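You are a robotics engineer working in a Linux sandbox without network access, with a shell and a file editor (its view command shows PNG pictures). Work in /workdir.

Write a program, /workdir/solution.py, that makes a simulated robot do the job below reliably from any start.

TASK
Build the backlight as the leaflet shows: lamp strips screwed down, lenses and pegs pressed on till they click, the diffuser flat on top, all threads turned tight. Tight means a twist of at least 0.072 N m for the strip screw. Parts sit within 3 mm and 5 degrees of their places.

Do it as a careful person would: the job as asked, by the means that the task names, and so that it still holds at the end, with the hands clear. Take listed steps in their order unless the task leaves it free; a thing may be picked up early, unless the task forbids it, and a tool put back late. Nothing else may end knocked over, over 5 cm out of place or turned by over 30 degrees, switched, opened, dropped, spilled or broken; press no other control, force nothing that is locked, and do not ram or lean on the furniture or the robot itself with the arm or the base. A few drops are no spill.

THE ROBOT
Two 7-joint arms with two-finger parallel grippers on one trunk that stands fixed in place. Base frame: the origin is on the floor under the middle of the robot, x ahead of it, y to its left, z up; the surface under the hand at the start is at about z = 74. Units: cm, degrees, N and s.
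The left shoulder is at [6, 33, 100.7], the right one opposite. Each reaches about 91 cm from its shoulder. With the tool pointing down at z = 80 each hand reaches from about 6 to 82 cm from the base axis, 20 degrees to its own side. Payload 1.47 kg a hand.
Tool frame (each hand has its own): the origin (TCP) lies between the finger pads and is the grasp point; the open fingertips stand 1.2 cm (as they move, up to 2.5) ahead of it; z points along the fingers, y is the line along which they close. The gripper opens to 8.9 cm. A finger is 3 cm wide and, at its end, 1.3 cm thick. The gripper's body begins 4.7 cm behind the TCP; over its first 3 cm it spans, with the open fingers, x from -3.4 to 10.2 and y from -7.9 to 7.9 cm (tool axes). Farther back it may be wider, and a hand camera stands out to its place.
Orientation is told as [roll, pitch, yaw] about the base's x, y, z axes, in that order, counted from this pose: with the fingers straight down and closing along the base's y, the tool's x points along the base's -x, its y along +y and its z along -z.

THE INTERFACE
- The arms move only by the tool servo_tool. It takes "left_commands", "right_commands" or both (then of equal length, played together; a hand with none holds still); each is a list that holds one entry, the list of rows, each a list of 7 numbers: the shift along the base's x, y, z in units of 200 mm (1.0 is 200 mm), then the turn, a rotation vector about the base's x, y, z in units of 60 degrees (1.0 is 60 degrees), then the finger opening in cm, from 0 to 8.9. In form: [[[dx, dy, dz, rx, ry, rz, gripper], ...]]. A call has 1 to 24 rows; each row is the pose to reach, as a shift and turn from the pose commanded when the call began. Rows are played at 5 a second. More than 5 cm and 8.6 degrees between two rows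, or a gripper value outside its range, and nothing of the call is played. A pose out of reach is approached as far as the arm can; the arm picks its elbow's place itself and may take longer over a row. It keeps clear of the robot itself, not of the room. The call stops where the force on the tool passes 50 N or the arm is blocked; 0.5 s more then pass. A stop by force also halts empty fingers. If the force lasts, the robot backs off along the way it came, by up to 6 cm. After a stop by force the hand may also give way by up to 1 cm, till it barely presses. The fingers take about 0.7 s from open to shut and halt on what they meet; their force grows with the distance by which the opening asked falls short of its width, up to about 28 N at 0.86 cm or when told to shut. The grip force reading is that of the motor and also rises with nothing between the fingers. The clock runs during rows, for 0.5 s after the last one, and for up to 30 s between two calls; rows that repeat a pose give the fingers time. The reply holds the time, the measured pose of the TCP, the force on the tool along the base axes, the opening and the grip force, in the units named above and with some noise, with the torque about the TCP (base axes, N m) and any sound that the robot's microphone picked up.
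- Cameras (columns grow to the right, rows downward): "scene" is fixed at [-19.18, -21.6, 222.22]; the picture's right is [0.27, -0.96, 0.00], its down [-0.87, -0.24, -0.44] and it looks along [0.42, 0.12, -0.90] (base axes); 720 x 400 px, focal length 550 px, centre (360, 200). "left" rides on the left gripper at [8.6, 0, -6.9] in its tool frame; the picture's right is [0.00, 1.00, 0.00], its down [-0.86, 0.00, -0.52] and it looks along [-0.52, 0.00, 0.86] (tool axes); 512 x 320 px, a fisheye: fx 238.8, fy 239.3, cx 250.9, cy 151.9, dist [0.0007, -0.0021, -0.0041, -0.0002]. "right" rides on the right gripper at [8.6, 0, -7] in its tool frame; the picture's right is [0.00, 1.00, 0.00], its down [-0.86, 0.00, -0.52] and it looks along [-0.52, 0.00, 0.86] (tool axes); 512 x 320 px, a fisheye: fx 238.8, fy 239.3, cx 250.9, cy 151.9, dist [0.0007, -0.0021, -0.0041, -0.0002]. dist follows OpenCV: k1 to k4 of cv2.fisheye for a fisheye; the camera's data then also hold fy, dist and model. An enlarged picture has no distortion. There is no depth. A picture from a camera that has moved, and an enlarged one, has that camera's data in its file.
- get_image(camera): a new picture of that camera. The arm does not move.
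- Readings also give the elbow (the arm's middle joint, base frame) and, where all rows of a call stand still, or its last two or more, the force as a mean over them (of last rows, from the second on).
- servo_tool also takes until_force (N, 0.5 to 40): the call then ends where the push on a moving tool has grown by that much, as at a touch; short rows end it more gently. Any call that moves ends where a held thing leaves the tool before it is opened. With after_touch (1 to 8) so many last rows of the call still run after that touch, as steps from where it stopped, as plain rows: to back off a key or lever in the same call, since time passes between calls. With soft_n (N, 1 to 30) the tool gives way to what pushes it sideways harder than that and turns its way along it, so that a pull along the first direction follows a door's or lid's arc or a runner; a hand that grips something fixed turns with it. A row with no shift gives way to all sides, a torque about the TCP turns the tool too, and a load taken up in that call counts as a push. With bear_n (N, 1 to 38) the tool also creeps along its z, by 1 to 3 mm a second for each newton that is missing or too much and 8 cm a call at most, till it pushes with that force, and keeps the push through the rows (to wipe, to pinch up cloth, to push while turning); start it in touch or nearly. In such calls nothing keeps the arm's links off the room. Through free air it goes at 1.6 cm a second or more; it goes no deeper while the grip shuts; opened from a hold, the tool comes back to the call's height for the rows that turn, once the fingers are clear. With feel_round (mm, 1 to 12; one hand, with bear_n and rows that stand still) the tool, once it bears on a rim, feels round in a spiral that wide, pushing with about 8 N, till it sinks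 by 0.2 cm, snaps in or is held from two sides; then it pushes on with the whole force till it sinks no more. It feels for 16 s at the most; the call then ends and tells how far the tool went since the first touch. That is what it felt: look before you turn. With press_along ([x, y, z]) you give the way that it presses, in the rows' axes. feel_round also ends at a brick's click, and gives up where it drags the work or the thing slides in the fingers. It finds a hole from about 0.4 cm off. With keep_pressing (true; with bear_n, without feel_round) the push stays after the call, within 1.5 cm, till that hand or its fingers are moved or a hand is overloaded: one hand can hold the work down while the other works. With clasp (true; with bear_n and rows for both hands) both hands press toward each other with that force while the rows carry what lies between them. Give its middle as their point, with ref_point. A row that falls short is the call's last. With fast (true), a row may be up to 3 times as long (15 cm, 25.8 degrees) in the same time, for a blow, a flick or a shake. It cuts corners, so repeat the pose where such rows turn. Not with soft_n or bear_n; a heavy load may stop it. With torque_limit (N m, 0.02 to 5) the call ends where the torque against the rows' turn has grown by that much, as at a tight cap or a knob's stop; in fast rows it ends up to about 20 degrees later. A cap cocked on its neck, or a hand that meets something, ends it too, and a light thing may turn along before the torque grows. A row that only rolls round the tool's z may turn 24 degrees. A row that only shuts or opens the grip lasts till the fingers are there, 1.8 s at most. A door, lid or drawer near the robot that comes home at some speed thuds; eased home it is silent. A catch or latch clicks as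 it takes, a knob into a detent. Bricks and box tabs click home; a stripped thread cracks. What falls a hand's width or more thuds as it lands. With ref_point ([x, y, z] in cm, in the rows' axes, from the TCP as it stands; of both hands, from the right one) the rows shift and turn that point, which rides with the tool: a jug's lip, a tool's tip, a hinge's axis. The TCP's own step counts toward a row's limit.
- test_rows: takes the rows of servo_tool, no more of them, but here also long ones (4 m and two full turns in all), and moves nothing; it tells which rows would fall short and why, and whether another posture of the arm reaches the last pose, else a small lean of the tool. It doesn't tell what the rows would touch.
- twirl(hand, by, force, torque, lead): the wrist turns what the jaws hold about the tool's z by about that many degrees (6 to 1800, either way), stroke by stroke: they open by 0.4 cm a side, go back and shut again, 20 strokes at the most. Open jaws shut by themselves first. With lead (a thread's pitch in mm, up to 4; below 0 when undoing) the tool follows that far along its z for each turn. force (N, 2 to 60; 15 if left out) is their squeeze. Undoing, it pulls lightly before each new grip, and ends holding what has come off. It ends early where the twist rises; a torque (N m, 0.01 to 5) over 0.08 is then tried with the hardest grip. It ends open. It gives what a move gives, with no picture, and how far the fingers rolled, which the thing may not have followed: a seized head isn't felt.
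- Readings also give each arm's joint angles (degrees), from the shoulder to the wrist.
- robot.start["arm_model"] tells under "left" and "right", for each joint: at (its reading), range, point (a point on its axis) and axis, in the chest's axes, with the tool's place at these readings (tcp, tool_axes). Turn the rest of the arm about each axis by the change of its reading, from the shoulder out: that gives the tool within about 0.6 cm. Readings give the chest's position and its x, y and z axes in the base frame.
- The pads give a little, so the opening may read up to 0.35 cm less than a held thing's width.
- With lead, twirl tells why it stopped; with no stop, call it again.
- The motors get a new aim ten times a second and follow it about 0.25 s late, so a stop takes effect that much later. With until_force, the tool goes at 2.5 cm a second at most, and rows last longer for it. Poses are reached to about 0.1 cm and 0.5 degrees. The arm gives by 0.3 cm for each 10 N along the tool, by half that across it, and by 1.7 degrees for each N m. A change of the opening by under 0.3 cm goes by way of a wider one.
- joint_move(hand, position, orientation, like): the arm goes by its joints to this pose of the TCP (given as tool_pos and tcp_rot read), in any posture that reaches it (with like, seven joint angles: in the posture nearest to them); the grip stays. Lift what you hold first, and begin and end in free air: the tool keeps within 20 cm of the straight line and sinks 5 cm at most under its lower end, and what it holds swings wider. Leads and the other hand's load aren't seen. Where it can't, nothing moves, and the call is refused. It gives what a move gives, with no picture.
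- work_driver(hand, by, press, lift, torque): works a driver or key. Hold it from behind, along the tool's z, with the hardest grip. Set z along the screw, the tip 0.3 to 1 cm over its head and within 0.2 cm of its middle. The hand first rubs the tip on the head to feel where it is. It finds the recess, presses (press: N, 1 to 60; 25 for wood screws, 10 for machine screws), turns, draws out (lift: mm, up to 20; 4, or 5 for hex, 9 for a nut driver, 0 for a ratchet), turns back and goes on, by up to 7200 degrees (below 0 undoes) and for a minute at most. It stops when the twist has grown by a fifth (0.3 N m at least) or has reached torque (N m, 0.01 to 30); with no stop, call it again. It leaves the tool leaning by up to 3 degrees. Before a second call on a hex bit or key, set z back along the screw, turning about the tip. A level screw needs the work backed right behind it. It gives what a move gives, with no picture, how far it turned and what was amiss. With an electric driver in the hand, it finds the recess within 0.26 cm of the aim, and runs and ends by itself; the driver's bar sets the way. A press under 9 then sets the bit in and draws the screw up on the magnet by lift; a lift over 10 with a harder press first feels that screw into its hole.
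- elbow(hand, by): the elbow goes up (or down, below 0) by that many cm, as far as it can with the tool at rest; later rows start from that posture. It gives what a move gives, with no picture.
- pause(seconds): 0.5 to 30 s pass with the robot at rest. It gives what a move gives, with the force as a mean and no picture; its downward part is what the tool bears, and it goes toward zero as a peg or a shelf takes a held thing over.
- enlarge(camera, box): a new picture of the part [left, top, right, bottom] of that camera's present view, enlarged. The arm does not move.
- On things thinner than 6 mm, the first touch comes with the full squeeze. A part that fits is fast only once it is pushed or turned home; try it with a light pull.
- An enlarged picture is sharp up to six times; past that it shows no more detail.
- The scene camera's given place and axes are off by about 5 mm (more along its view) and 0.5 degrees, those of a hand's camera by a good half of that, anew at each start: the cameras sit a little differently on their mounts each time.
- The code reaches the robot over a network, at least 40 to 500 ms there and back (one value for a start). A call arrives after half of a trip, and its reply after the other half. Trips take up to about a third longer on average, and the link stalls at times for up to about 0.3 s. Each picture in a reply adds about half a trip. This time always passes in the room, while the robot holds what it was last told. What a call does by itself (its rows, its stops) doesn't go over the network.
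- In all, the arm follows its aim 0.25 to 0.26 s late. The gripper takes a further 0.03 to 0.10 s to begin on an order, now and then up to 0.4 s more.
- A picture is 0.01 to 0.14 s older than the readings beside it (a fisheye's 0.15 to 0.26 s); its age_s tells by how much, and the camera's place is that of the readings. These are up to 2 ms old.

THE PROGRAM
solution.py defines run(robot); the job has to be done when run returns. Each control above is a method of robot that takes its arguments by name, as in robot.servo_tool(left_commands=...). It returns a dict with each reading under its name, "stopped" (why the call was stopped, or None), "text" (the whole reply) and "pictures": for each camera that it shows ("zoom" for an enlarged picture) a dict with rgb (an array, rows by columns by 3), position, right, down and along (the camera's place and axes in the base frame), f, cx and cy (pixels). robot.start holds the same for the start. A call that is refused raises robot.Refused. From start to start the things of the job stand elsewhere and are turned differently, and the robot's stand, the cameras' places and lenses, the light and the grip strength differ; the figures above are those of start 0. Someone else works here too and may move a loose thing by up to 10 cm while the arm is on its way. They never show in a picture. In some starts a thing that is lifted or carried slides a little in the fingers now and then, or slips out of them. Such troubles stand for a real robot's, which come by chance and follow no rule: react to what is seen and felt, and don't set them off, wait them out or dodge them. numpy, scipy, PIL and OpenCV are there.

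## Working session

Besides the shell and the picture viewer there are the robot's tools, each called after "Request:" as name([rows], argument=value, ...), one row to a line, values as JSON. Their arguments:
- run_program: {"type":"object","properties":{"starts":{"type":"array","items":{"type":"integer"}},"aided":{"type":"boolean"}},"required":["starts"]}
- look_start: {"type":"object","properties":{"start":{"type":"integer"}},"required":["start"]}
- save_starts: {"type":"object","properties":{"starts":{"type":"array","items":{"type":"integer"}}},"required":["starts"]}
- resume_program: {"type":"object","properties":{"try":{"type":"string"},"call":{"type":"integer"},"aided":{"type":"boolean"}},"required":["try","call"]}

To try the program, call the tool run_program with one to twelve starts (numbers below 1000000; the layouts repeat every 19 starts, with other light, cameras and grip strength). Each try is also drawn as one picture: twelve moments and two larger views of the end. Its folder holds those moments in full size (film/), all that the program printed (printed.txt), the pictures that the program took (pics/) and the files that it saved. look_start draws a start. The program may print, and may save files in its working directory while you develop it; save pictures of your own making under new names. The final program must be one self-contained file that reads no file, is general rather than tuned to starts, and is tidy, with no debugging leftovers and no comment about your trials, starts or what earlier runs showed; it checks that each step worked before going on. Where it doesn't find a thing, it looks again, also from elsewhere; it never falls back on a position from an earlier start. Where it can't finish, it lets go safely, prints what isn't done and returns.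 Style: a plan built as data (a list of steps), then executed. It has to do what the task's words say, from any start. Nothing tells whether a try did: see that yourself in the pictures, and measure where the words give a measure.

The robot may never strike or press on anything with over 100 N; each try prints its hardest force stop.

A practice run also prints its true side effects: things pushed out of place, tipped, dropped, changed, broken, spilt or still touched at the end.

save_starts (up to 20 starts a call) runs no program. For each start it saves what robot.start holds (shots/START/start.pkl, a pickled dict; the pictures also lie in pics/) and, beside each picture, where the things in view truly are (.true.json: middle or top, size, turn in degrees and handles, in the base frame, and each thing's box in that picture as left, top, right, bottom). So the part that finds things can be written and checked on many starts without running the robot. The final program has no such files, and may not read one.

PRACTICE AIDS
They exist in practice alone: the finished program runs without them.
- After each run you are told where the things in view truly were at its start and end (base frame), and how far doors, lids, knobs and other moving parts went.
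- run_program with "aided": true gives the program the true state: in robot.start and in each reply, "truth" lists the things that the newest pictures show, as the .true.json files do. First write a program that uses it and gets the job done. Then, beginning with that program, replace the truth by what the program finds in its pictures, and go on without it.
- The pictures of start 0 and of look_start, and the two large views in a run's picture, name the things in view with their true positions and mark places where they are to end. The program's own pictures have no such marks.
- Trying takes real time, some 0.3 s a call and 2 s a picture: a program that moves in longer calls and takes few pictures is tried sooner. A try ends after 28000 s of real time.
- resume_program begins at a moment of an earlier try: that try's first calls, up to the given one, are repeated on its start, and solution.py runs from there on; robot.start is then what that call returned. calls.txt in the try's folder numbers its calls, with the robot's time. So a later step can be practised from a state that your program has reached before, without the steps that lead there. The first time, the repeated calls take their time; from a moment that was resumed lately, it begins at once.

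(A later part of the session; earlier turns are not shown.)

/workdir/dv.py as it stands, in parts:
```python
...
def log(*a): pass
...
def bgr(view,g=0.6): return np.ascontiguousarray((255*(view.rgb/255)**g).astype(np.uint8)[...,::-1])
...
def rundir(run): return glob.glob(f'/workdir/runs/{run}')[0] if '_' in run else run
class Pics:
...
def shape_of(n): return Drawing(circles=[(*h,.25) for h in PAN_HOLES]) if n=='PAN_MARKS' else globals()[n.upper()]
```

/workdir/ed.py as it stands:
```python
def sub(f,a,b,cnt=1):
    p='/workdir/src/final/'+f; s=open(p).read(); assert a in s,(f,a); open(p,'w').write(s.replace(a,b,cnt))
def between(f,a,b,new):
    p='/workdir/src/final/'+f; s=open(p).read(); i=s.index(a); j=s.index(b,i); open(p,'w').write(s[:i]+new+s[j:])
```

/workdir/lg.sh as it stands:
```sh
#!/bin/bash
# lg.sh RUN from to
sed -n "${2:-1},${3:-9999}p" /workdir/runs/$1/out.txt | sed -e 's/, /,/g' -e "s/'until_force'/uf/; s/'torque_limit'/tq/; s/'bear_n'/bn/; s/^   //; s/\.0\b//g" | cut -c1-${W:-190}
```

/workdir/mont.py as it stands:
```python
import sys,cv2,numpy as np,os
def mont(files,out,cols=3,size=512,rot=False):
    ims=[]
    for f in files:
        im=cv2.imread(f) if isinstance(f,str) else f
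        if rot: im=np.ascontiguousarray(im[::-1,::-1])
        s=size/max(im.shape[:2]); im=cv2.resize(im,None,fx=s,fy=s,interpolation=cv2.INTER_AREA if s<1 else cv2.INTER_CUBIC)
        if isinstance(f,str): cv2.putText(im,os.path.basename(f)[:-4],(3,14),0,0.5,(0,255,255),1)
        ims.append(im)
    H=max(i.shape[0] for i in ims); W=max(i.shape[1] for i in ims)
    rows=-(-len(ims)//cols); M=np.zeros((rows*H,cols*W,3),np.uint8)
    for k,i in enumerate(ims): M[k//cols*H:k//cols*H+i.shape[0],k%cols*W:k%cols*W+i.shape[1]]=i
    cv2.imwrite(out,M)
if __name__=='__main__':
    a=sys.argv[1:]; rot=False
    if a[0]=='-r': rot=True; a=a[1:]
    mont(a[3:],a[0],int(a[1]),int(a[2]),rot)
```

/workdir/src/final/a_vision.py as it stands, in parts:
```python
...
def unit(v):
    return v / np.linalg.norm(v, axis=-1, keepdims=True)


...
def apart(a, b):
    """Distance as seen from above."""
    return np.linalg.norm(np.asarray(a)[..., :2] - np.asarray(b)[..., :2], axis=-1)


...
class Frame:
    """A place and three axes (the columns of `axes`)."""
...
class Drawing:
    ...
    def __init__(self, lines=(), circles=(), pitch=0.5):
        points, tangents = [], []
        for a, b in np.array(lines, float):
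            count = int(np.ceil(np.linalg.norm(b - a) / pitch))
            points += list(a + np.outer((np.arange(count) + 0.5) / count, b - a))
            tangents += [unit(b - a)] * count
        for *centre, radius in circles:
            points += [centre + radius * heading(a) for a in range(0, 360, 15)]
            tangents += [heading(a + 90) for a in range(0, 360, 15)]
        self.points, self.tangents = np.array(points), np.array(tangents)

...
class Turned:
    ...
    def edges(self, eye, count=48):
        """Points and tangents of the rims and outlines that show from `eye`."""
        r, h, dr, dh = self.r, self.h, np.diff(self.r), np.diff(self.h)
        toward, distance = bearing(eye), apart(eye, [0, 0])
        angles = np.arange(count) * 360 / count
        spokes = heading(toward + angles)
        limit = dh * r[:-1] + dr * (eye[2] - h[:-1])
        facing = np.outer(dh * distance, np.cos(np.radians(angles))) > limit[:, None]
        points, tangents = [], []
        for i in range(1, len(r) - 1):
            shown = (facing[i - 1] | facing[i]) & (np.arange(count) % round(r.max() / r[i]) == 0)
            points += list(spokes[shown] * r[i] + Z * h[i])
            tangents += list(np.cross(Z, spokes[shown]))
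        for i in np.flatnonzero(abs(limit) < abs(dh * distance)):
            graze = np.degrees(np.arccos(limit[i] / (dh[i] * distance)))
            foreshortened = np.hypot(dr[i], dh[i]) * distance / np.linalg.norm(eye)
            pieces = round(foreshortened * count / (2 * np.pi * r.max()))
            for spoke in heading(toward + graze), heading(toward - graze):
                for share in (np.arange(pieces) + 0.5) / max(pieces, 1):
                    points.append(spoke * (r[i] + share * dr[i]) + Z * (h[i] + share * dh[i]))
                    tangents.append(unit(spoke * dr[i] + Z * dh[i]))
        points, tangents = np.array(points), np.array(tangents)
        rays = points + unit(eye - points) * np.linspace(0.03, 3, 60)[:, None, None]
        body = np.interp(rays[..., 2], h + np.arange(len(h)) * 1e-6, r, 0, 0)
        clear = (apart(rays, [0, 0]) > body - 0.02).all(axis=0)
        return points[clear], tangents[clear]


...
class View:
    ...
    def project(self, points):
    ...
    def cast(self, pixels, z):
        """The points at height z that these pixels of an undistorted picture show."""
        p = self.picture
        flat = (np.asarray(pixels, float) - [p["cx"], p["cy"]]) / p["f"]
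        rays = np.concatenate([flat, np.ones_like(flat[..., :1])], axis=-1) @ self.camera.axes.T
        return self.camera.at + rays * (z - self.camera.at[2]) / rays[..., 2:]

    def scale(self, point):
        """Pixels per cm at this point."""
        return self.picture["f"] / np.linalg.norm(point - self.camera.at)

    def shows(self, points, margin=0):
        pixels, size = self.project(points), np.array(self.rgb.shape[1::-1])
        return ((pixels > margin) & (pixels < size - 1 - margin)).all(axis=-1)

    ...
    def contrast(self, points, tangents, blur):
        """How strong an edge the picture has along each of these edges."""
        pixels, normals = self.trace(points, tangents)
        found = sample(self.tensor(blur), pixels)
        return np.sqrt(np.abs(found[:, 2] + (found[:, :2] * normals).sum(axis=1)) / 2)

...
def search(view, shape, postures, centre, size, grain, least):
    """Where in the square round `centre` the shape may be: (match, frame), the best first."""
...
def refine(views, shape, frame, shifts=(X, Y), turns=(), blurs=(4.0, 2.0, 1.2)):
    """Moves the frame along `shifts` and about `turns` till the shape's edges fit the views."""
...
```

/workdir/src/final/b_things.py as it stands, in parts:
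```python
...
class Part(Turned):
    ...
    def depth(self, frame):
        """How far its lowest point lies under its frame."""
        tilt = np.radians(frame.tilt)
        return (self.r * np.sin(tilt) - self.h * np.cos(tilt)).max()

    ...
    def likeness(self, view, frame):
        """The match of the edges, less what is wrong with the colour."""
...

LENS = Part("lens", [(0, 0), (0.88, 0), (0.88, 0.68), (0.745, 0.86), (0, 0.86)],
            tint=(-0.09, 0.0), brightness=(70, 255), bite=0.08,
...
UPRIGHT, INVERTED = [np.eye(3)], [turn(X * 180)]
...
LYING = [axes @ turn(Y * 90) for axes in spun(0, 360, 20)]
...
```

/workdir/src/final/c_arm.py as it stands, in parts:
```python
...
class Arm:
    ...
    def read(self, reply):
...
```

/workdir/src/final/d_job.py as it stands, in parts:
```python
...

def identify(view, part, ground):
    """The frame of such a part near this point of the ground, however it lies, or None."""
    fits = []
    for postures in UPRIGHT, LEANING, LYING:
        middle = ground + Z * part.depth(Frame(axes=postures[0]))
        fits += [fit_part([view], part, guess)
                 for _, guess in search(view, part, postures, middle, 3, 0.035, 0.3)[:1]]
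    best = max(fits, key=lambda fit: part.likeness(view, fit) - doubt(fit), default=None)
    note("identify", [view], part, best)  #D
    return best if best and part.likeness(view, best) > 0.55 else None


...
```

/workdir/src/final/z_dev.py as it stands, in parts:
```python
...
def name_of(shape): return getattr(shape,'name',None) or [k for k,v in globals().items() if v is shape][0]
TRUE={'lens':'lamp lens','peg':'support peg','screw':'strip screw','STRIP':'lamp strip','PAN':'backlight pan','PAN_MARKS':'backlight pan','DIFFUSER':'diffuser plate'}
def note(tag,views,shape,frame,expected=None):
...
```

```bash
cd /workdir; cat > tmp/lay.py <<'E'
from dv import *
import json
L={}
for s in range(19):
    T={}
    for f in glob.glob(f'shots/{s}/pics/*.true.json'):
        d=json.load(open(f))
        for t in (d if isinstance(d,list) else d.get('things',d)): T[t['name'],tuple(t['centre'])]=t
    L[s]=list(T.values())
pickle.dump(L,open('tmp/layouts.pkl','wb'))
for s,T in L.items():
    st=[t['centre'] for t in T if t['name']=='lamp strip']; o=np.mean(st,axis=0)[:2] if len(st)==2 else np.array([np.nan,np.nan])
    pan=[t for t in T if 'pan' in t['name']]
    o=o-[44.8,19.0]
    print(s,'off',o.round(1),[t['yaw'] for t in T if t['name']=='lamp strip'][:1],'pan',(np.array(pan[0]['centre'][:2])-o).round(1) if pan else None, ' '.join('%s%.1f,%.1f%s'%(t['name'].split()[-1][0],*(np.array(t['centre'][:2])-o),'' if t['foot_top_z'][0]==74 else "'" if t['foot_top_z'][0]==74.4 else '@%.1f'%t['foot_top_z'][0]) for t in T if t['name'].split()[-1] in('lens','peg','screw')))
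E
python3 - <<E
exec(open('tmp/lay.py').read())
E
```

```text
0 off [-5. 10.] [0.0] pan [ 42.3 -21. ] s33.8,24.3 s31.6,2.7' l54.5,24.4 l28.0,-17.0 l48.4,24.0 l50.9,-0.7 l36.5,13.8' l27.7,-9.6 l27.4,8.4 l59.0,-12.3 p63.5,-3.4 p61.8,19.6
1 off [ 0. 15.] [0.0] pan [ 39.3 -20.4] s56.2,-14.7 l42.9,13.9' l57.9,-8.5 l50.9,26.0 l56.9,-3.8 l61.8,15.5 l27.5,19.0 l62.8,11.0 l57.8,24.6 p46.3,26.0 p32.0,24.7 p42.4,9.2'
2 off [-5.  5.] [0.0] pan [ 44.  -20.4] s42.6,7.1' l39.6,24.5 l26.9,-2.8 l61.7,5.0 l59.8,-11.3 l28.2,-6.9 l52.5,26.0 l53.0,14.9' l60.4,-24.2 p62.5,18.9 p27.2,16.9 p62.8,-3.8
3 off [ 0. 10.] [0.0] pan [ 42.4 -19.8] s44.0,9.2' l47.8,23.9 l27.8,21.7 l27.7,3.8 l32.3,12.3' l27.6,-18.5 l40.7,14.8' l62.1,8.6 l31.4,2.3' p65.9,12.1@74.1 p59.7,3.0' p60.0,-16.7
4 off [ 0. 15.] [0.0] pan [ 42.3 -21. ] l57.6,15.3' l27.9,-11.6 l43.6,8.0' l35.8,12.7' l59.5,-9.6 l43.8,12.1' l40.3,8.5' l41.2,25.8 p60.0,0.4@74.8 p62.8,14.3 p30.4,1.8' p56.9,-5.6
5 off [0. 0.] [0.0] pan [ 39.3 -22.5] l62.4,20.0 l49.9,15.2' l27.3,8.8 l41.5,24.3 l57.5,-7.3 l61.8,10.2 l58.1,-16.3 l37.8,8.2' p67.1,9.1' p35.2,25.0 p43.0,11.7' p55.3,-20.0
6 off [5. 5.] [0.0] pan [ 42.3 -21. ] l63.5,4.5 l44.5,8.6' l56.9,-3.3 l61.2,-11.9 l37.0,8.9' l35.0,24.6 l27.9,-4.0 l30.1,13.9' p27.2,-8.5 p60.6,-19.1 p61.5,10.2 p60.7,-32.7
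7 off [0. 5.] [0.0] pan [ 42.1 -19.8] l27.1,19.0 l60.1,-6.7 l27.3,3.0 l51.2,25.7 l31.1,5.4' l33.5,24.5 l60.6,-26.7 l60.9,-12.8 p32.3,11.6' p27.2,-15.1 p39.6,12.8' p27.1,-10.4
8 off [-5.  0.] [0.0] pan [ 42.3 -21. ] s29.6,24.4 l31.5,3.2' l35.4,15.3' l45.9,8.8' l61.4,-4.6 l35.6,27.3 l62.7,17.2 l58.6,-28.8 l56.7,-3.4 p28.0,-5.5 p61.2,-11.4 p48.4,24.5
9 off [5. 5.] [0.0] pan [ 41.4 -20.3] l32.1,6.0' l57.7,-19.7 l43.9,14.9' l34.9,25.1 l27.4,-5.0 l27.2,8.0 l32.4,15.1' l45.1,24.6 p58.0,1.9' p53.4,24.5 p60.7,0.7@74.8 p56.1,-13.6
10 off [ 0. -5.] [0.0] pan [ 38.2 -20.2] s43.2,12.1' l27.4,20.1 l57.6,24.4 l34.9,26.1 l61.6,-16.8 l27.8,16.2 l53.4,26.2 l44.7,25.1 l61.9,-25.8 p54.8,-10.1 p62.3,5.3@73.9 p29.9,25.8
11 off [ 0. -5.] [0.0] pan [ 42.3 -21. ] s29.0,5.2@74.8 l58.9,-4.3 l35.6,25.1 l62.5,17.3 l49.6,25.4 l62.0,0.0 l28.1,-8.3 l31.8,11.1' l46.0,8.5' p28.1,-13.4 p57.8,4.0' p65.0,6.8@74.2
12 off [-5.  5.] [0.0] pan [ 43.2 -20.7] s39.6,7.1' l38.7,12.8' l38.7,25.0 l33.6,24.5 l65.2,7.2' l32.3,8.5' l51.9,25.7 l61.6,-8.0 l27.1,9.1 p35.3,11.5' p57.6,-21.4 p65.4,15.1'
13 off [0. 0.] [0.0] pan [ 42.3 -21. ] s38.0,26.3 l32.5,7.8' l31.3,2.3' l49.7,25.7 l43.8,8.4' l27.4,-0.6 l30.7,13.1' l63.6,-4.8 l59.8,-21.4 p27.0,3.9 p43.3,24.6 p27.3,-17.9
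14 off [0. 0.] [0.0] pan [ 40.2 -22. ] s41.9,26.3 l45.6,25.3 l37.3,24.6 l44.9,14.3' l56.5,-3.5 l32.9,13.7' l58.8,23.7 l46.3,8.4' l32.3,1.4' p62.4,13.2@73.8 p55.9,-23.9 p59.8,-19.3
15 off [ 0. 15.] [0.0] pan [ 41.2 -21.5] s61.1,-22.2 l44.5,12.7' l59.0,-9.9 l61.3,-16.4 l27.3,14.9 l57.5,-3.9 l27.4,4.7 l47.2,25.8 l56.6,-15.1 p62.1,-4.7 p59.9,7.1' p27.3,1.3
16 off [0. 0.] [0.0] pan [ 44.1 -20.7] l34.9,7.8' l45.5,24.0 l53.3,23.9 l34.8,13.3' l27.4,-4.9 l63.2,-12.3 l59.3,-13.8 l32.5,24.5 p29.7,13.1' p39.0,10.9' p62.7,12.1 p27.2,17.6
17 off [-5. -5.] [0.0] pan [ 42.3 -21. ] l59.3,5.2' l40.4,8.8' l28.5,-18.4 l56.6,-6.4 l31.5,2.0' l63.7,4.1 l57.2,-14.3 l62.1,12.3 p27.0,-7.8 p27.6,-12.9 p44.8,26.5 p61.4,24.6
18 off [ 0. 15.] [0.0] pan [ 42.3 -21. ] l59.0,-6.1 l27.7,5.7 l56.9,-11.5 l31.1,7.4' l28.2,-6.9 l33.7,24.5 l60.2,-1.9 l28.4,-13.2 p62.0,7.8 p58.3,-19.3 p63.2,1.4 p62.3,19.6
```

```bash
cd /workdir; cat > tmp/rect.py <<'E'
from dv import *
def views_of(run,lo,hi):
    P=Pics(run); return [P[i] for i in sorted(P.d) if lo<=i<=hi]
def fitrect(views,x0,x1,y0,y1,z,off=(0,0),sides=(1,1,1,1)):
    def lines(p):
        x0,x1,y0,y1,z=p; m=0.4
        L=[((x0,y0+m,z),(x0,y1-m,z)),((x1,y0+m,z),(x1,y1-m,z)),((x0+m*.3,y0,z),(x1-m*.3,y0,z)),((x0+m*.3,y1,z),(x1-m*.3,y1,z))]
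        pts=[];tan=[]
        for (a,b),on in zip(np.array(L),sides):
            if on: pts+=list(np.linspace(a,b,24)); tan+=[unit(b-a)]*24
        return np.array(pts)+[*off,0],np.array(tan)
    p=np.array([x0,x1,y0,y1,z],float)
    masks=[v.shows(lines(p)[0],8) for v in views]
    for blur in 3.,1.5:
        def f(q):
            P,T=lines(q); return -sum(np.log(v.contrast(P[m],T[m],blur)+.03).sum() for v,m in zip(views,masks) if m.sum()>3)
        p=minimize(f,p,method='Nelder-Mead',options=dict(initial_simplex=np.vstack([p,p+.08*np.eye(5)]),xatol=.003,fatol=.01)).x
    return p.round(2),sum(m.sum()>3 for m in masks)
E
grep -n "seen screw\|== \(lay\|start\)" runs/027_start16/out.txt | head; grep "scan" runs/027_start16/out.txt | sed -n '1p;$p' | cut -c1-80; python3 - <<E
exec(open('tmp/rect.py').read())
for run,off in ('027_start16',(0,0)),('027_start5',(0,0)),('027_start2',(-5,5)):
    P=Pics(run); ids=[f[2][0] for f in P.fits if f[0]=='scan']; lo=min(ids)-3; hi=lo+26
    V=views_of(run,lo,hi)
    print(run,lo,hi,'block',fitrect(V,47.2,58.6,7.4,13.9,75.4,off),'rail',fitrect(V,37.3,38.2,15.9,22.1,75.6,off),fitrect(V,51.35,52.25,15.9,22.1,75.6,off))
    print('  rim outer',fitrect(V,28.8,60.7,0.15,22.8,74.8,off),'inner',fitrect(V,29.3,60.2,0.65,22.3,74.8,off))
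E
```

```text
9:== lay a lamp strip on its pins (4.5,)
31:== lay a lamp strip on its pins (-4.5,)
53:== start a screw (4.5,)
70:  seen screw 0.91* 0.67*
142:== start a screw (-4.5,)
513:== lay the diffuser on top ()
   scan lens [29] [0.98] [27.46, -4.94, 74.57] y0.0 t0 TRUE [27.4, -4.9] [74.0, 
   scan lens [119] [0.73] [37.75, 21.59, 74.57] y0.4 t90
027_start16 26 52 block (array([47.29, 58.61,  7.  , 14.03, 75.43]), np.int64(7)) rail (array([37.34, 38.17, 15.91, 22.13, 75.38]), np.int64(3)) (array([50.6 , 51.41, 15.54, 22.39, 72.3 ]), np.int64(3))
  rim outer (array([29.  , 60.85,  0.28, 22.74, 74.66]), np.int64(13)) inner (array([29.33, 60.33,  0.53, 22.23, 75.29]), np.int64(13))
027_start5 34 60 block (array([47.26, 58.58,  7.02, 14.07, 75.39]), np.int64(7)) rail (array([37.23, 38.1 , 15.94, 22.08, 75.69]), np.int64(3)) (array([51.41, 52.17, 15.96, 22.14, 75.62]), np.int64(2))
  rim outer (array([28.94, 60.69,  0.31, 22.62, 74.49]), np.int64(13)) inner (array([29.23, 60.35,  0.57, 22.31, 74.92]), np.int64(13))
027_start2 26 52 block (array([47.24, 58.57,  7.03, 14.06, 75.37]), np.int64(5)) rail (array([37.36, 38.11, 15.94, 22.15, 75.4 ]), np.int64(5)) (array([51.33, 52.09, 15.94, 22.16, 75.52]), np.int64(5))
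  rim outer (array([28.94, 60.67,  0.34, 22.81, 74.6 ]), np.int64(11)) inner (array([29.25, 60.35,  0.68, 22.36, 74.76]), np.int64(10))
```

```bash
cd /workdir; cat > tmp/mos.py <<'E'
from dv import *
def mosaic(V,x0,x1,y0,y1,z,g=0.05,off=(0,0)):
    xs=np.arange(x0,x1,g); ys=np.arange(y1,y0,-g)
    G=np.stack([*np.meshgrid(xs+off[0],ys+off[1]),np.full((len(ys),len(xs)),z)],-1)
    out=np.zeros((*G.shape[:2],3),np.uint8); best=np.full(G.shape[:2],1e9)
    for v in V:
        px=v.project(G); ok=v.shows(G,2); d=apart(G,v.camera.at)-1e-3*v.scale(G[0,0]); m=ok&(d<best)
        im=cv2.remap(bgr(v),px[...,0].astype('f'),px[...,1].astype('f'),cv2.INTER_LINEAR)
        out[m]=im[m]; best[m]=d[m]
    for x in range(int(np.ceil(x0/5))*5,int(x1),5): cv2.putText(out,str(x),(int((x-x0)/g)-8,12),0,.4,(0,255,255)); cv2.line(out,(int((x-x0)/g),14),(int((x-x0)/g),24),(0,255,255))
    for y in range(int(np.ceil(y0/5))*5,int(y1),5): cv2.putText(out,str(y),(0,int((y1-y)/g)+4),0,.4,(0,255,255)); cv2.line(out,(24,int((y1-y)/g)),(34,int((y1-y)/g)),(0,255,255))
    return out
E
python3 - <<E
exec(open('tmp/mos.py').read())
P=Pics('027_start16')
for i in range(26,60): v=P[i]; print(i,v.camera.at.round(0),v.cast(np.array(v.rgb.shape[1::-1])/2,74).round(0),end='; ') if i%4==2 else None
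V=[P[i] for i in range(26,60) if P[i].camera.at[2]>100]
cv2.imwrite('tmp/a.png',mosaic(V,45,78,-45,12,74.,0.065))
E
```

```text
26 [ 39. -29.  88.] [ 40. -23.  74.]; 30 [ 33.  -4. 106.] [26.  2. 74.]; 34 [ 33.  19. 106.] [24. 26. 74.]; 38 [ 59.  19. 106.] [51. 26. 74.]; 42 [ 59.  -5. 106.] [52.  2. 74.]; 46 [ 59. -29. 106.] [ 52. -22.  74.]; 50 [ 33. -28. 107.] [ 25. -22.  74.]; 54 [ 33. -53. 106.] [ 24. -46.  74.]; 58 [ 59. -52. 106.] [ 51. -46.  74.]; 
```

View /workdir/tmp/a.png

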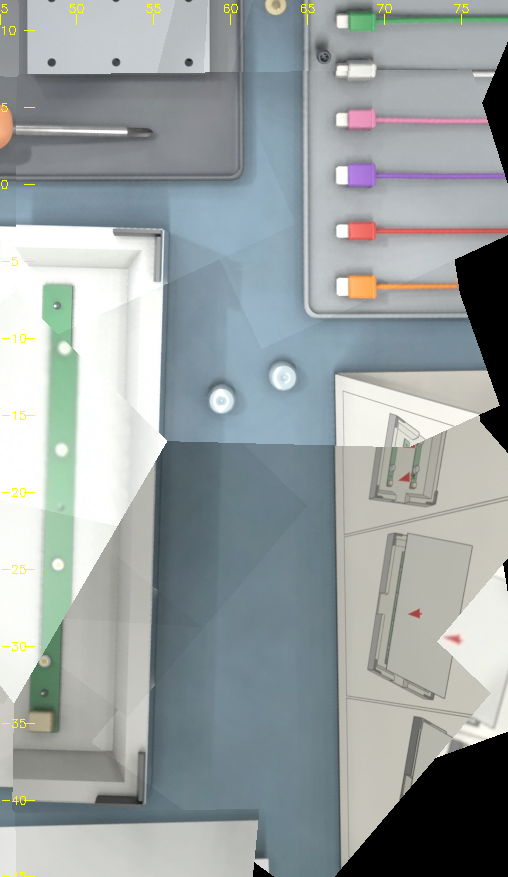

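```bash
cd /workdir; python3 - <<E
from dv import *
ims=[]
def crop(P,i,size=3.0):
    v=P[i]; f=[f for f in P.fits if f[2][-1]==i]
    if not f: return None
    T=[t for t in v.picture['truth'] if t['name']=='lamp lens' and apart(t['centre'],f[0][3])<1.5]
    at=f[0][3]; c=v.project(at); h=size*v.scale(at)/2
    M=np.array([[2*h/200,0,c[0]-h],[0,2*h/200,c[1]-h]])
    im=cv2.warpAffine(bgr(v,1),M,(200,200),flags=cv2.WARP_INVERSE_MAP|cv2.INTER_CUBIC)
    cv2.putText(im,f"{i} {f[0][0]} t{T[0]['tilt'] if T else '?'}",(2,12),0,.45,(0,0,255)); return im
P=Pics('027_start12')
for i in [83,102,103,105,106,117,122,123,126,127,130,131,137,138]:
    c=crop(P,i); ims+=[c] if c is not None else []
P=Pics('027_start0')
for i in [78,79,80,81]:
    c=crop(P,i); ims+=[c] if c is not None else []
P=Pics('027_start16')
for f in [f for f in P.fits if f[1]=='lens' and f[0] in('identify','hover','held')][:6]: ims.append(crop(P,f[2][-1]))
mont(ims,'tmp/a.png',6,(200,200))
E
```

```text
Traceback (most recent call last):
  File "<stdin>", line 19, in <module>
  File "/workdir/mont.py", line 7, in mont
    s=size/max(im.shape[:2]); im=cv2.resize(im,None,fx=s,fy=s,interpolation=cv2.INTER_AREA if s<1 else cv2.INTER_CUBIC)
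      ~~~~^~~~~~~~~~~~~~~~~~
TypeError: unsupported operand type(s) for /: 'tuple' and 'int'
```

View /workdir/tmp/a.png

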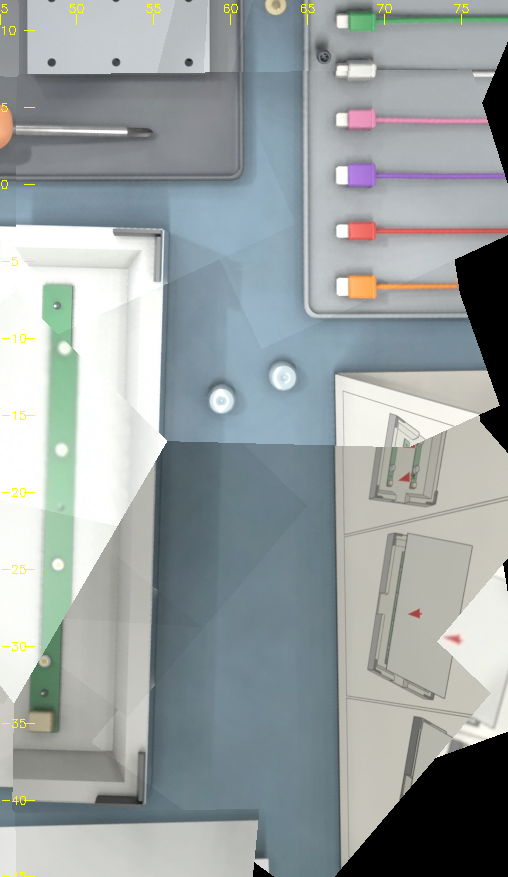

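```bash
cd /workdir; cat > tmp/crop.py <<'E'
from dv import *
def cropat(v,at,size,label='',g=1,n=200):
    c=v.project(at); h=size*v.scale(at)/2
    M=np.array([[2*h/n,0,c[0]-h],[0,2*h/n,c[1]-h]])
    im=cv2.warpAffine(bgr(v,g),M,(n,n),flags=cv2.WARP_INVERSE_MAP|cv2.INTER_CUBIC)
    cv2.putText(im,label,(2,12),0,.45,(0,0,255)); return im
def crop(P,i,size=3.0,name='lamp lens'):
    v=P[i]; f=[f for f in P.fits if f[2][-1]==i]
    if not f: return None
    T=[t for t in v.picture['truth'] if t['name']==name and apart(t['centre'],f[0][3])<1.5]
    return cropat(v,f[0][3],size,f"{i} {f[0][0]} t{T[0]['tilt'] if T else '?'}")
E
python3 - <<E
exec(open('tmp/crop.py').read())
ims=[]
P=Pics('027_start12')
for i in [83,102,103,105,106,117,122,123,126,127,130,131,137,138]:
    c=crop(P,i); ims+=[c] if c is not None else []
P=Pics('027_start0')
for i in [78,79,80,81]:
    c=crop(P,i); ims+=[c] if c is not None else []
P=Pics('027_start16')
for f in [f for f in P.fits if f[1]=='lens' and f[0] in('identify','hover','held')][:6]: ims.append(crop(P,f[2][-1]))
mont(ims,'tmp/a.png',6,200)
E
```

```text
(no output)
```

View /workdir/tmp/a.png

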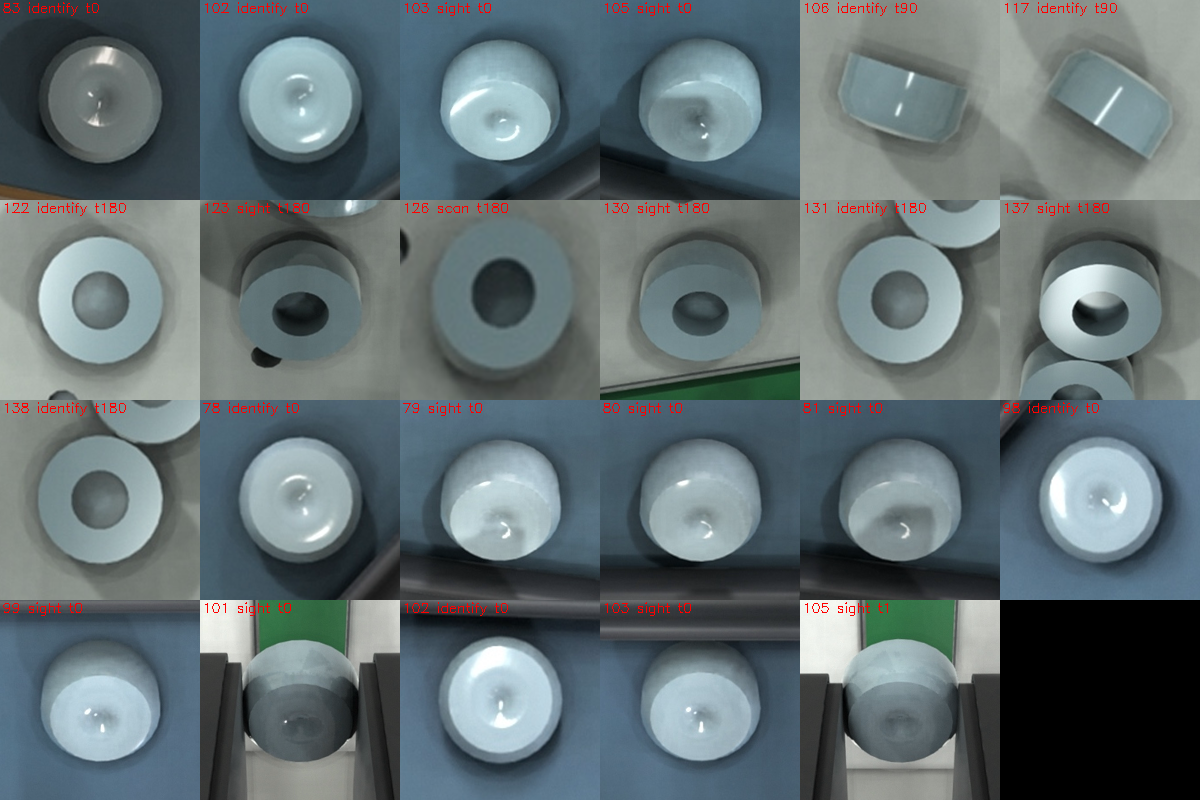

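```bash
cd /workdir
cat > tmp/idt.py <<'E'
from dv import *
import collections
def cases(runs,names=('lens','peg','screw')):
    TRUE={'lens':'lamp lens','peg':'support peg','screw':'strip screw'}
    for run in runs:
        P=Pics(run); seen=set()
        for l in open(rundir(run)+'/out.txt'):
            w=l.split()
            if w[:1]==['identify'] and w[1] in names:
                i=int(w[2].strip('[]')); v=P[i]; c=v.cast(np.array(v.rgb.shape[1::-1])/2,74.6)
                T=[t for t in v.picture['truth'] if t['name']==TRUE[w[1]] and apart(t['centre'],c)<1.5]
                yield run,i,shape_of(w[1]),v,c,(min(T,key=lambda t:apart(t['centre'],c)) if T else None)
E
python3 - <<E
exec(open('ed.py').read())
sub('a_vision.py','''        points, tangents = [], []
        for i in range(1, len(r) - 1):
            shown = (facing[i - 1] | facing[i]) & (np.arange(count) % round(r.max() / r[i]) == 0)
''','''        bends = abs(np.diff(np.degrees(np.arctan2(dh, dr))))
        points, tangents = [], []
        for i in range(1, len(r) - 1):
            smooth = 1 < bends[i - 1] < 40  # such a rim shows only as an outline
            shown = facing[i - 1] ^ facing[i] if smooth else facing[i - 1] | facing[i]
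            shown &= np.arange(count) % round(r.max() / r[i]) == 0
''')
sub('a_vision.py','''        clear = (apart(rays, [0, 0]) > body - 0.02).all(axis=0)
''','''        clear = (apart(rays, [0, 0]) > body - 0.02).all(axis=0) & (abs(tangents @ unit(eye)) < 0.9)
''')
sub('b_things.py','[(0, 0), (0.88, 0), (0.88, 0.68)','[(0, 0), (0.4, 0), (0.88, 0), (0.88, 0.68)')
E
time python3 - <<E
exec(open('tmp/idt.py').read())
R=collections.defaultdict(list)
for run,i,part,v,c,t in cases(['027_start%d'%s for s in (0,2,12,15,7,10)],('lens',)):
    if not t: continue
    g=np.r_[t['centre'][:2],t['foot_top_z'][0]]
    sc=[]
    for post in UPRIGHT,INVERTED,LYING:
        mid=g+Z*part.depth(Frame(axes=post[0])); h=search(v,part,post,mid,3,.035,.2)[:1]
        sc.append(part.likeness(v,refine([v],part,h[0][1],turns=[Z]*(len(post)>1))) if h else 0)
    R[round(t['tilt']/90)*90].append(sc)
for k,a in R.items():
    a=np.array(a); print(k,len(a),'min',a.min(0).round(2),'mean',a.mean(0).round(2),'max',a.max(0).round(2),'up-inv',np.sort(a[:,0]-a[:,1])[[0,1,-2,-1]].round(2))
E
```

```text
0 28 min [ 0.68  0.65 -0.84] mean [0.94 0.79 0.28] max [0.99 0.91 0.79] up-inv [-0.06 -0.01  0.23  0.23]
90 3 min [0.38 0.29 0.58] mean [0.45 0.36 0.73] max [0.55 0.45 0.84] up-inv [0.03 0.1  0.1  0.14]
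180 6 min [0.42 0.97 0.44] mean [0.47 0.98 0.46] max [0.51 0.98 0.55] up-inv [-0.57 -0.53 -0.47 -0.47]
real	0m32.098s
user	0m31.260s
sys	0m1.141s
```

```bash
cd /workdir; grep -n "MISHAP\|RECOVER" runs/027_start0/out.txt | cut -c1-120; n=$(grep -n "fell short" runs/027_start0/out.txt | head -1 | cut -d: -f1); W=200 ./lg.sh 027_start0 $((n-8)) $((n+12)); echo; grep -n "MISHAP\|RECOVER" runs/028_start15/out.txt | cut -c1-120;  n=$(grep -n "did not shut" runs/028_start15/out.txt | head -1 | cut -d: -f1); W=200 ./lg.sh 028_start15 $((n-12)) $((n+2))
```

```text
92:!! MISHAP start a screw the left arm fell short
94:!! RECOVER the left arm fell short
97:!! MISHAP start a screw it is not where it was seen
304:!! MISHAP press a lens on the fingers did not shut on the thing as they should
355:!! MISHAP press a lens on the fingers met something beside it
404:!! MISHAP press a lens on the fingers met something beside it
410:!! MISHAP press a lens on it is not where it was seen
   fits [(0,0.95),(18,0.75),(180,0.74)]
hover screw [45,46] [0.93,0.96] [28.73,34.3,74.87] y0 t0 d [-0.01,0,-0.18] TRUE [28.8,34.3] [74,75.1] -133 0
> l {uf: 4} [28.43,35.98,78.3,-0.2,-45.2,-79.9] F [0.5,0.3,0.7] w 1.69 
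settled 0 [0,-0.01,0.1,0.2,0.2,-0.1]
> l {uf: 3} [28.62,34.85,77.41,0.2,-44.9,-80] F [0.2,-0.8,-0.1] w 1.69 
settled 5 [0.08,-0.01,-0.03,0.2,0.2,-0.1]
grasp 0.87 0.88 [-1.31,-0,2.23]
> l {uf: 4.5} [28.62,34.95,80.35,-0.2,-45.2,-79.9] F [0.8,0.1,-0.1] w 0.87 
!! MISHAP start a screw the left arm fell short
> l {uf: 15} [28.38,36.36,84.62,-0.1,-27.8,-80.1] F [0.3,-0.1,-0.4] w 0.87 
!! RECOVER the left arm fell short
== start a screw (4.5,)
identify screw [47] [0.49] [52.28,22.48,75.05] y0 t180
!! MISHAP start a screw it is not where it was seen
> l {uf: 15} [50.23,28.92,92.48,0.3,-18.9,-72.9] F [-0.4,-0.3,-0.1] w 0.87 
> l {uf: 3} [36.76,-1.95,79.18,-0.2,-44.8,-48.4] F [0.4,0.5,0] w 0.87 
> l {uf: 2} [36.92,-1.95,78.24,-0.2,-44.8,-48.4] F [-0.4,-0.2,-0.2] w 0.87 STOP
scan lens [48] [0.7] [46.73,26.73,74.56] y-179.1 t90
scan lens [48] [0.62] [46.73,28.29,74.56] y179.9 t90
scan lens [49] [0.61] [46.7,31.28,74.56] y-180 t90
== start a screw (4.5,)

70:!! MISHAP start a screw the fingers did not shut on the thing as they should
74:!! MISHAP start a screw it is not where it was seen
80:!! MISHAP start a screw it is not where it was seen
85:!! MISHAP start a screw it is not where it was seen
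89:!! MISHAP start a screw it is not where it was seen
93:!! MISHAP start a screw it is not where it was seen
98:!! MISHAP start a screw it is not where it was seen
102:!! MISHAP start a screw it is not where it was seen
106:!! MISHAP start a screw it is not where it was seen
135:!! MISHAP start a screw the fingers did not shut on the thing as they should
settled 1 [0.05,0.01,-0.01,0.6,0,-0.4]
> l {uf: 3} [57.4,15.35,77.64,-0.1,-44.9,-60] F [0.7,-0.2,0.4] w 1.68 STOP
blocked [-0.01,0.08,0.87] 74.74
grasp move yaw 60 lean -45 offset -1.3 w 0.88 risk 5.09 refused 0
sight screw [41] [0.91] [57.91,14.36,74.55] y0 t0 d [-0.04,0.13,0] TRUE [57.9,14.3] [74,75.1] -166 0
   fits [(0,0.77),(5,0.77),(180,0.59)]
hover screw [38,41] [0.76,0.77] [57.96,14.24,75.42] y0 t0 d [0.01,0.01,0.88] TRUE [57.9,14.3] [74,75.1] -166 0
> l {uf: 4} [57.18,12.85,78.86,-0.3,-45,60.1] F [0.2,0.1,0.5] w 1.68 
settled 1 [-0.01,-0.01,-0.04,0.3,0,-0.1]
> l {uf: 3} [57.57,13.8,77.84,0.5,-45.1,59.6] F [0,0.4,-0.6] w 1.68 
settled 1 [-0.01,-0.05,0.04,0.3,0.1,-0.1]
grasp 0.01 0.88 [-1.31,0,2.14]
!! MISHAP start a screw the fingers did not shut on the thing as they should
> l {uf: 15} [56.48,11.83,80.04,-0.4,-45.1,60.1] F [0.7,0.1,-0.9] w 1.86 
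== start a screw (4.5,)
```

```bash
cd /workdir; grep -c "lost what" runs/02[4-8]_*/out.txt | grep -v ":0"; for r in 027_start3 027_start5 027_start8; do for n in $(grep -n "lost what" runs/$r/out.txt | cut -d: -f1); do echo "-- $r $n"; W=170 ./lg.sh $r $((n-6)) $((n+3)); done; done
```

```text
runs/026_start12/out.txt:1
runs/026_start7/out.txt:2
runs/026_start8/out.txt:1
runs/027_start12/out.txt:1
runs/027_start3/out.txt:1
-- 027_start3 115
> l {uf: 3} [46.91,-9.75,77.89,-0.2,0.1,88.6] F [0.3,-1.1,0.7] w 0.91 STOP
touch [-0.03,-0.02,0.32]
> l {bn: 4} [46.99,-9.76,77.88,-0.1,0,-44.8] F [-2.4,1.6,4.1] w 0.89 
> l {bn: 4} [46.98,-9.85,77.87,-0.5,0.3,-191.6] F [2.1,2.2,3.6] w 0.89 
pull -1.4 [46.88,-9.85,77.87]
> l {} [47.02,-10.03,82.65,0.1,-0.2,-99.5] F [0.1,-0.3,-0.2] w 0 STOP stopped in row 16 (left hand): the held thing left the tool; the commanded pose is now the measured 
!! MISHAP start a screw the left hand lost what it held
> l {uf: 15} [46.95,-9.97,85.7,0.1,-0.1,-99.5] F [0.6,-0.2,1.1] w 0 
scan screw [75] [0.71] [46.99,-9.57,75.73] y0 t0 TRUE [47,-9.5] [74.8,75.9] -49 0
== start a screw (4.5,)
```

```bash
cd /workdir; W=150 ./lg.sh 027_start3 106 109; for r in 027_start5 027_start8 027_start12; do echo "-- $r"; grep -n "MISHAP\|RECOVER" runs/$r/out.txt | cut -c1-130 | head -12; done; n=$(grep -n "lost what" runs/026_start8/out.txt | head -1 | cut -d: -f1); W=170 ./lg.sh 026_start8 $((n-6)) $((n+1));  n=$(grep -n "lost what" runs/026_start12/out.txt | head -1 | cut -d: -f1); W=170 ./lg.sh 026_start12 $((n-6)) $((n+1)); n=$(grep -n "lost what" runs/027_start12/out.txt | head -1 | cut -d: -f1); W=170 ./lg.sh 027_start12 $((n-4)) $((n+1))
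```

```text
held screw [74] [0.7] [47.08,-9.77,78.95] y-31.1 t0 d [-0.01,-0.05,0] TRUE [47.1,-9.7] [78.2,79.3] 142 1
> l {uf: 3} [46.93,-9.8,78.62,0.1,0,88.9] F [0.3,-0.3,-0.1] w 0.91 
settled 3 [-0.02,-0.01,-0,0.2,-0.1,0.16]
> l {uf: 3} [46.91,-9.75,77.89,-0.2,0.1,88.6] F [0.3,-1.1,0.7] w 0.91 STOP
-- 027_start5
190:!! MISHAP turn it tight stopped in row 3 (right hand): the force on the tool passed its limit at 50 N (the readings are from a
297:!! MISHAP press a lens on the fingers met something beside it
348:!! MISHAP press a lens on the fingers met something beside it
390:!! MISHAP press a lens on the fingers met something beside it
392:!! RECOVER the right arm fell short
394:!! MISHAP press a lens on the right arm fell short
396:!! RECOVER the right arm fell short
-- 027_start8
142:!! MISHAP turn it tight the left arm's move was refused: row 1 steps farther than a row can; nothing moved
179:!! MISHAP turn it tight the left arm's move was refused: row 1 steps farther than a row can; nothing moved
186:!! MISHAP turn it tight its head is not between the fingers
198:!! MISHAP turn it tight the left arm's move was refused: row 1 steps farther than a row can; nothing moved
-- 027_start12
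139:!! MISHAP turn it tight its head is not between the fingers
166:!! MISHAP turn it tight the left arm's move was refused: row 1 steps farther than a row can; nothing moved
293:!! MISHAP press a lens on the left hand lost what it held
358:!! MISHAP press a lens on it is not where it was seen
394:!! MISHAP press a lens on it is not where it was seen
412:!! MISHAP press a lens on it is not where it was seen
430:!! MISHAP press a lens on it is not where it was seen
448:!! MISHAP press a lens on it is not where it was seen
grasp 1.82 1.8 [0.02,-0,2.1]
> r {uf: 8} [39.74,17.27,80.95,-0.3,0.2,0.6] F [-0.5,-0.5,0.3] w 1.82 
sight HOLE [21] NONE
locate PAN [22] [0.85] [37.35,-20.97,74.91] y-89.9 t0 TRUE [37.3,-21] [74,78] -90 0
sight PAN_MARKS [23] [0.36] [37.32,-20.93,74.91] y-89.9 t0 d [-0.02,0.04,0] TRUE [37.3,-21] [74,78] -90 0
> r {} [40.01,-28.84,93.67,-1,-0.4,-79] F [0.2,0.5,0.5] w 0.7 STOP stopped in row 14 (right hand): the held thing left the tool; the commanded pose is now the measured on
!! MISHAP lay a lamp strip on its pins the right hand lost what it held
> r {uf: 15} [40.06,-29.08,96.76,-0.8,-0.2,-79.2] F [-0.3,0.1,0.3] w 0.7 
> l {uf: 8} [39.78,22.17,80.96,-0.1,-0.1,-0.1] F [0.6,-0.2,-0.4] w 1.83 
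sight HOLE [21] NONE
locate PAN [22] [0.83] [38.3,-15.77,74.9] y-87.4 t0 TRUE [38.2,-15.7] [74,78] -87 0
sight PAN_MARKS [23] [0.34] [38.3,-15.73,74.9] y-87.2 t0 d [-0,0.04,0] TRUE [38.2,-15.7] [74,78] -87 0
sight HOLE [24] NONE
> l {} [39.4,4.66,95.33,0.1,-0.6,-50.2] F [1.2,1.8,3.1] w 0.73 STOP heard: thud stopped in row 9 (left hand): the held thing left the tool; the commanded pose is now the 
!! MISHAP lay a lamp strip on its pins the left hand lost what it held
> l {uf: 15} [39.26,4.28,98.01,0,-0.2,-50.8] F [-0.3,-0.7,-1.1] w 0.73 
settled 2 [-0,-0.01,0.04,-0.2,0.2,-0.1]
grasp 1.81 1.76 [0.01,0,2.38]
> l {uf: 4.5} [33.7,30.01,79.62,0.2,-0.2,-89.9] F [-0.2,-0.2,-0.3] w 1.81 
> l {} [33.51,4.84,82.18,-0.1,0,-89.4] F [-0.9,-0.4,0] w 0.68 STOP stopped in row 11 (left hand): the held thing left the tool; the commanded pose is now the measured one
!! MISHAP press a lens on the left hand lost what it held
> l {uf: 15} [33.59,5.13,85.2,-0.1,0,-89.2] F [-0.2,-0.4,-0.3] w 0.68  heard: thud,thud
```

```bash
cd /workdir; for s in 2 7 8 9 10 12 15 16; do echo "== $s G $(grep '^X' runs/028_start$s/out.txt | grep -o 'G [0-9.]*' | tail -3 | tr '\n' ' ')"; grep "^X twirl\|^X limit" runs/028_start$s/out.txt | sed -E "s/.*'by': ([0-9]+), 'force': ([0-9]+), 'torque': ([0-9.]+).*rolled: ([0-9-]+)', 'strokes: ([0-9]+)'(, 'stopped: .{0,32})?.*\], ([0-9.-]+), ([0-9.]+)\)\]/f\2 t\3 r\4 s\5\6 y\7 z\8;/; s/^X limit ([0-9.]+) (\w+) ([0-9-]+).*/L\1 \2 \3;/; s/, 'stopped: the twist at the wrist rose to t/ OK/" | tr '\n' ' ' | cut -c1-700; echo; done
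```

```text
== 2 G G 28.0 G 28.1 G 22.6 
X twirl {'by': 60, 'force': 60, 'torque': 0.08, 'lead': 0.05} ['fingers rolled: 2.0', 'strokes: 2' OKhe torque asked for'] d [-0.01, -0.09, 0.05] [([43.0, -16.1], 169.0, 74.4)] X twirl {'by': 60, 'force': 60, 'torque': 0.1, 'lead': 0.05} ['fingers rolled: 2.0', 'strokes: 2' OKhe torque asked for'] d [0.04, -0.0, 0.02] [([43.0, -16.1], 169.0, 74.4)] X twirl {'by': 60, 'force': 60, 'torque': 0.12, 'lead': 0.05} ['fingers rolled: 60.0', 'strokes: 2'] d [0.01, -0.25, 0.01] [([42.7, -15.8], 170.0, 74.4)] X twirl {'by': 60, 'force': 60, 'torque': 0.15, 'lead': 0.05} ['fingers rolled: 0.0', 'strokes: 0', 'stopped: the jaws are shut, and hold nothing'] d [-0.02, -0.03, 0.32] [([42.7, -15.8], 170.0, 

== 7 G G 28.2 G 27.7 G 28.2 
X twirl {'by': 540, 'force': 20, 'torque': 0.08, 'lead': 0.05} ['fingers rolled: 540.0', 'strokes: 4'] d [-0.1, 0.0, 0.0] [([46.3, -14.8], -5.0, 74.7)] X twirl {'by': 540, 'force': 20, 'torque': 0.08, 'lead': 0.05} ['fingers rolled: 113.0', 'strokes: 4' OKhe torque asked for'] d [-0.14, -0.09, -0.01] [([46.5, -14.8], -118.0, 74.6)] X twirl {'by': 60, 'force': 60, 'torque': 0.08, 'lead': 0.05} ['fingers rolled: 60.0', 'strokes: 2'] d [-0.03, 0.02, 0.0] [([46.5, -14.7], 180.0, 74.6)] X twirl {'by': 60, 'force': 60, 'torque': 0.1, 'lead': 0.05} ['fingers rolled: 60.0', 'strokes: 1'] d [-0.02, -0.01, -0.01] [([46.5, -14.8], 120.0, 74.6)] X twirl {'by': 60, 'force': 60, 'torque': 0.12, 'lead': 0.

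== 8 G G 26.0 G 26.0 G 26.5 
X twirl {'by': 60, 'force': 60, 'torque': 0.08, 'lead': 0.05} ['fingers rolled: 2.0', 'strokes: 2' OKhe torque asked for'] d [0.02, -0.02, -0.03] [([41.6, -20.8], 143.0, 74.4)] X twirl {'by': 60, 'force': 60, 'torque': 0.1, 'lead': 0.05} ['fingers rolled: 60.0', 'strokes: 2'] d [0.01, -0.01, -0.04] [([41.6, -20.9], 143.0, 74.4)] X twirl {'by': 60, 'force': 60, 'torque': 0.12, 'lead': 0.05} ['fingers rolled: 60.0', 'strokes: 1'] d [-0.02, -0.01, -0.02] [([41.6, -20.8], 143.0, 74.4)] X twirl {'by': 60, 'force': 60, 'torque': 0.15, 'lead': 0.05} ['fingers rolled: 60.0', 'strokes: 1'] d [-0.12, -0.1, -0.02] [([41.6, -20.9], 143.0, 74.4)] X twirl {'by': 60, 'force': 60, 'torque': 0.2, 'lead': 0.0

== 9 G 

== 10 G G 22.0 G 21.8 G 22.0 
X twirl {'by': 60, 'force': 60, 'torque': 0.08, 'lead': 0.05} ['fingers rolled: 60.0', 'strokes: 1'] d [0.04, 0.0, 0.02] [([42.8, -25.3], 92.0, 74.4)] X twirl {'by': 60, 'force': 60, 'torque': 0.1, 'lead': 0.05} ['fingers rolled: 60.0', 'strokes: 1'] d [0.04, -0.05, 0.02] [([42.9, -25.3], 92.0, 74.4)] X twirl {'by': 60, 'force': 60, 'torque': 0.12, 'lead': 0.05} ['fingers rolled: 60.0', 'strokes: 1'] d [-0.04, -0.04, 0.01] [([42.9, -25.3], 92.0, 74.4)] X twirl {'by': 60, 'force': 60, 'torque': 0.15, 'lead': 0.05} ['fingers rolled: 60.0', 'strokes: 1'] d [0.04, -0.04, 0.0] [([42.9, -25.3], 92.0, 74.4)] X twirl {'by': 60, 'force': 60, 'torque': 0.2, 'lead': 0.05} ['fingers rolled: 60.0', 'stro

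== 12 G G 8.6 G 26.9 G 26.9 
X twirl {'by': 540, 'force': 20, 'torque': 0.08, 'lead': 0.05} ['fingers rolled: 540.0', 'strokes: 8'] d [0.0, -0.0, 0.04] [([42.8, -15.4], 59.0, 74.7)] X twirl {'by': 540, 'force': 20, 'torque': 0.08, 'lead': 0.05} ['fingers rolled: 481.0', 'strokes: 11'] d [-0.13, 0.25, 0.03] [([42.7, -15.2], -128.0, 74.6)] X twirl {'by': 540, 'force': 20, 'torque': 0.08, 'lead': 0.05} ['fingers rolled: 540.0', 'strokes: 6'] d [-0.04, 0.24, 0.05] [([42.8, -15.2], 7.0, 74.4)] X twirl {'by': 540, 'force': 20, 'torque': 0.08, 'lead': 0.05} ['fingers rolled: 139.0', 'strokes: 4' OKhe torque asked for'] d [0.15, 0.13, 0.04] [([42.9, -15.2], -152.0, 74.4)] X twirl {'by': 60, 'force': 60, 'torque': 0.08, 'lead': 

== 15 G 

== 16 G G 26.1 G 26.0 G 25.8 
X twirl {'by': 60, 'force': 60, 'torque': 0.08, 'lead': 0.05} ['fingers rolled: 41.0', 'strokes: 2' OKhe torque asked for'] d [0.02, -0.09, 0.01] [([48.5, -21.1], -136.0, 74.4)] X twirl {'by': 60, 'force': 60, 'torque': 0.1, 'lead': 0.05} ['fingers rolled: 60.0', 'strokes: 1'] d [-0.06, -0.12, -0.01] [([48.4, -21.0], -136.0, 74.4)] X twirl {'by': 60, 'force': 60, 'torque': 0.12, 'lead': 0.05} ['fingers rolled: 60.0', 'strokes: 1'] d [-0.12, -0.09, -0.01] [([48.4, -21.0], -136.0, 74.4)] X twirl {'by': 60, 'force': 60, 'torque': 0.15, 'lead': 0.05} ['fingers rolled: 60.0', 'strokes: 1'] d [0.03, -0.14, 0.0] [([48.5, -21.0], -136.0, 74.4)] X twirl {'by': 60, 'force': 60, 'torque': 0.2, 'lead': 
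```

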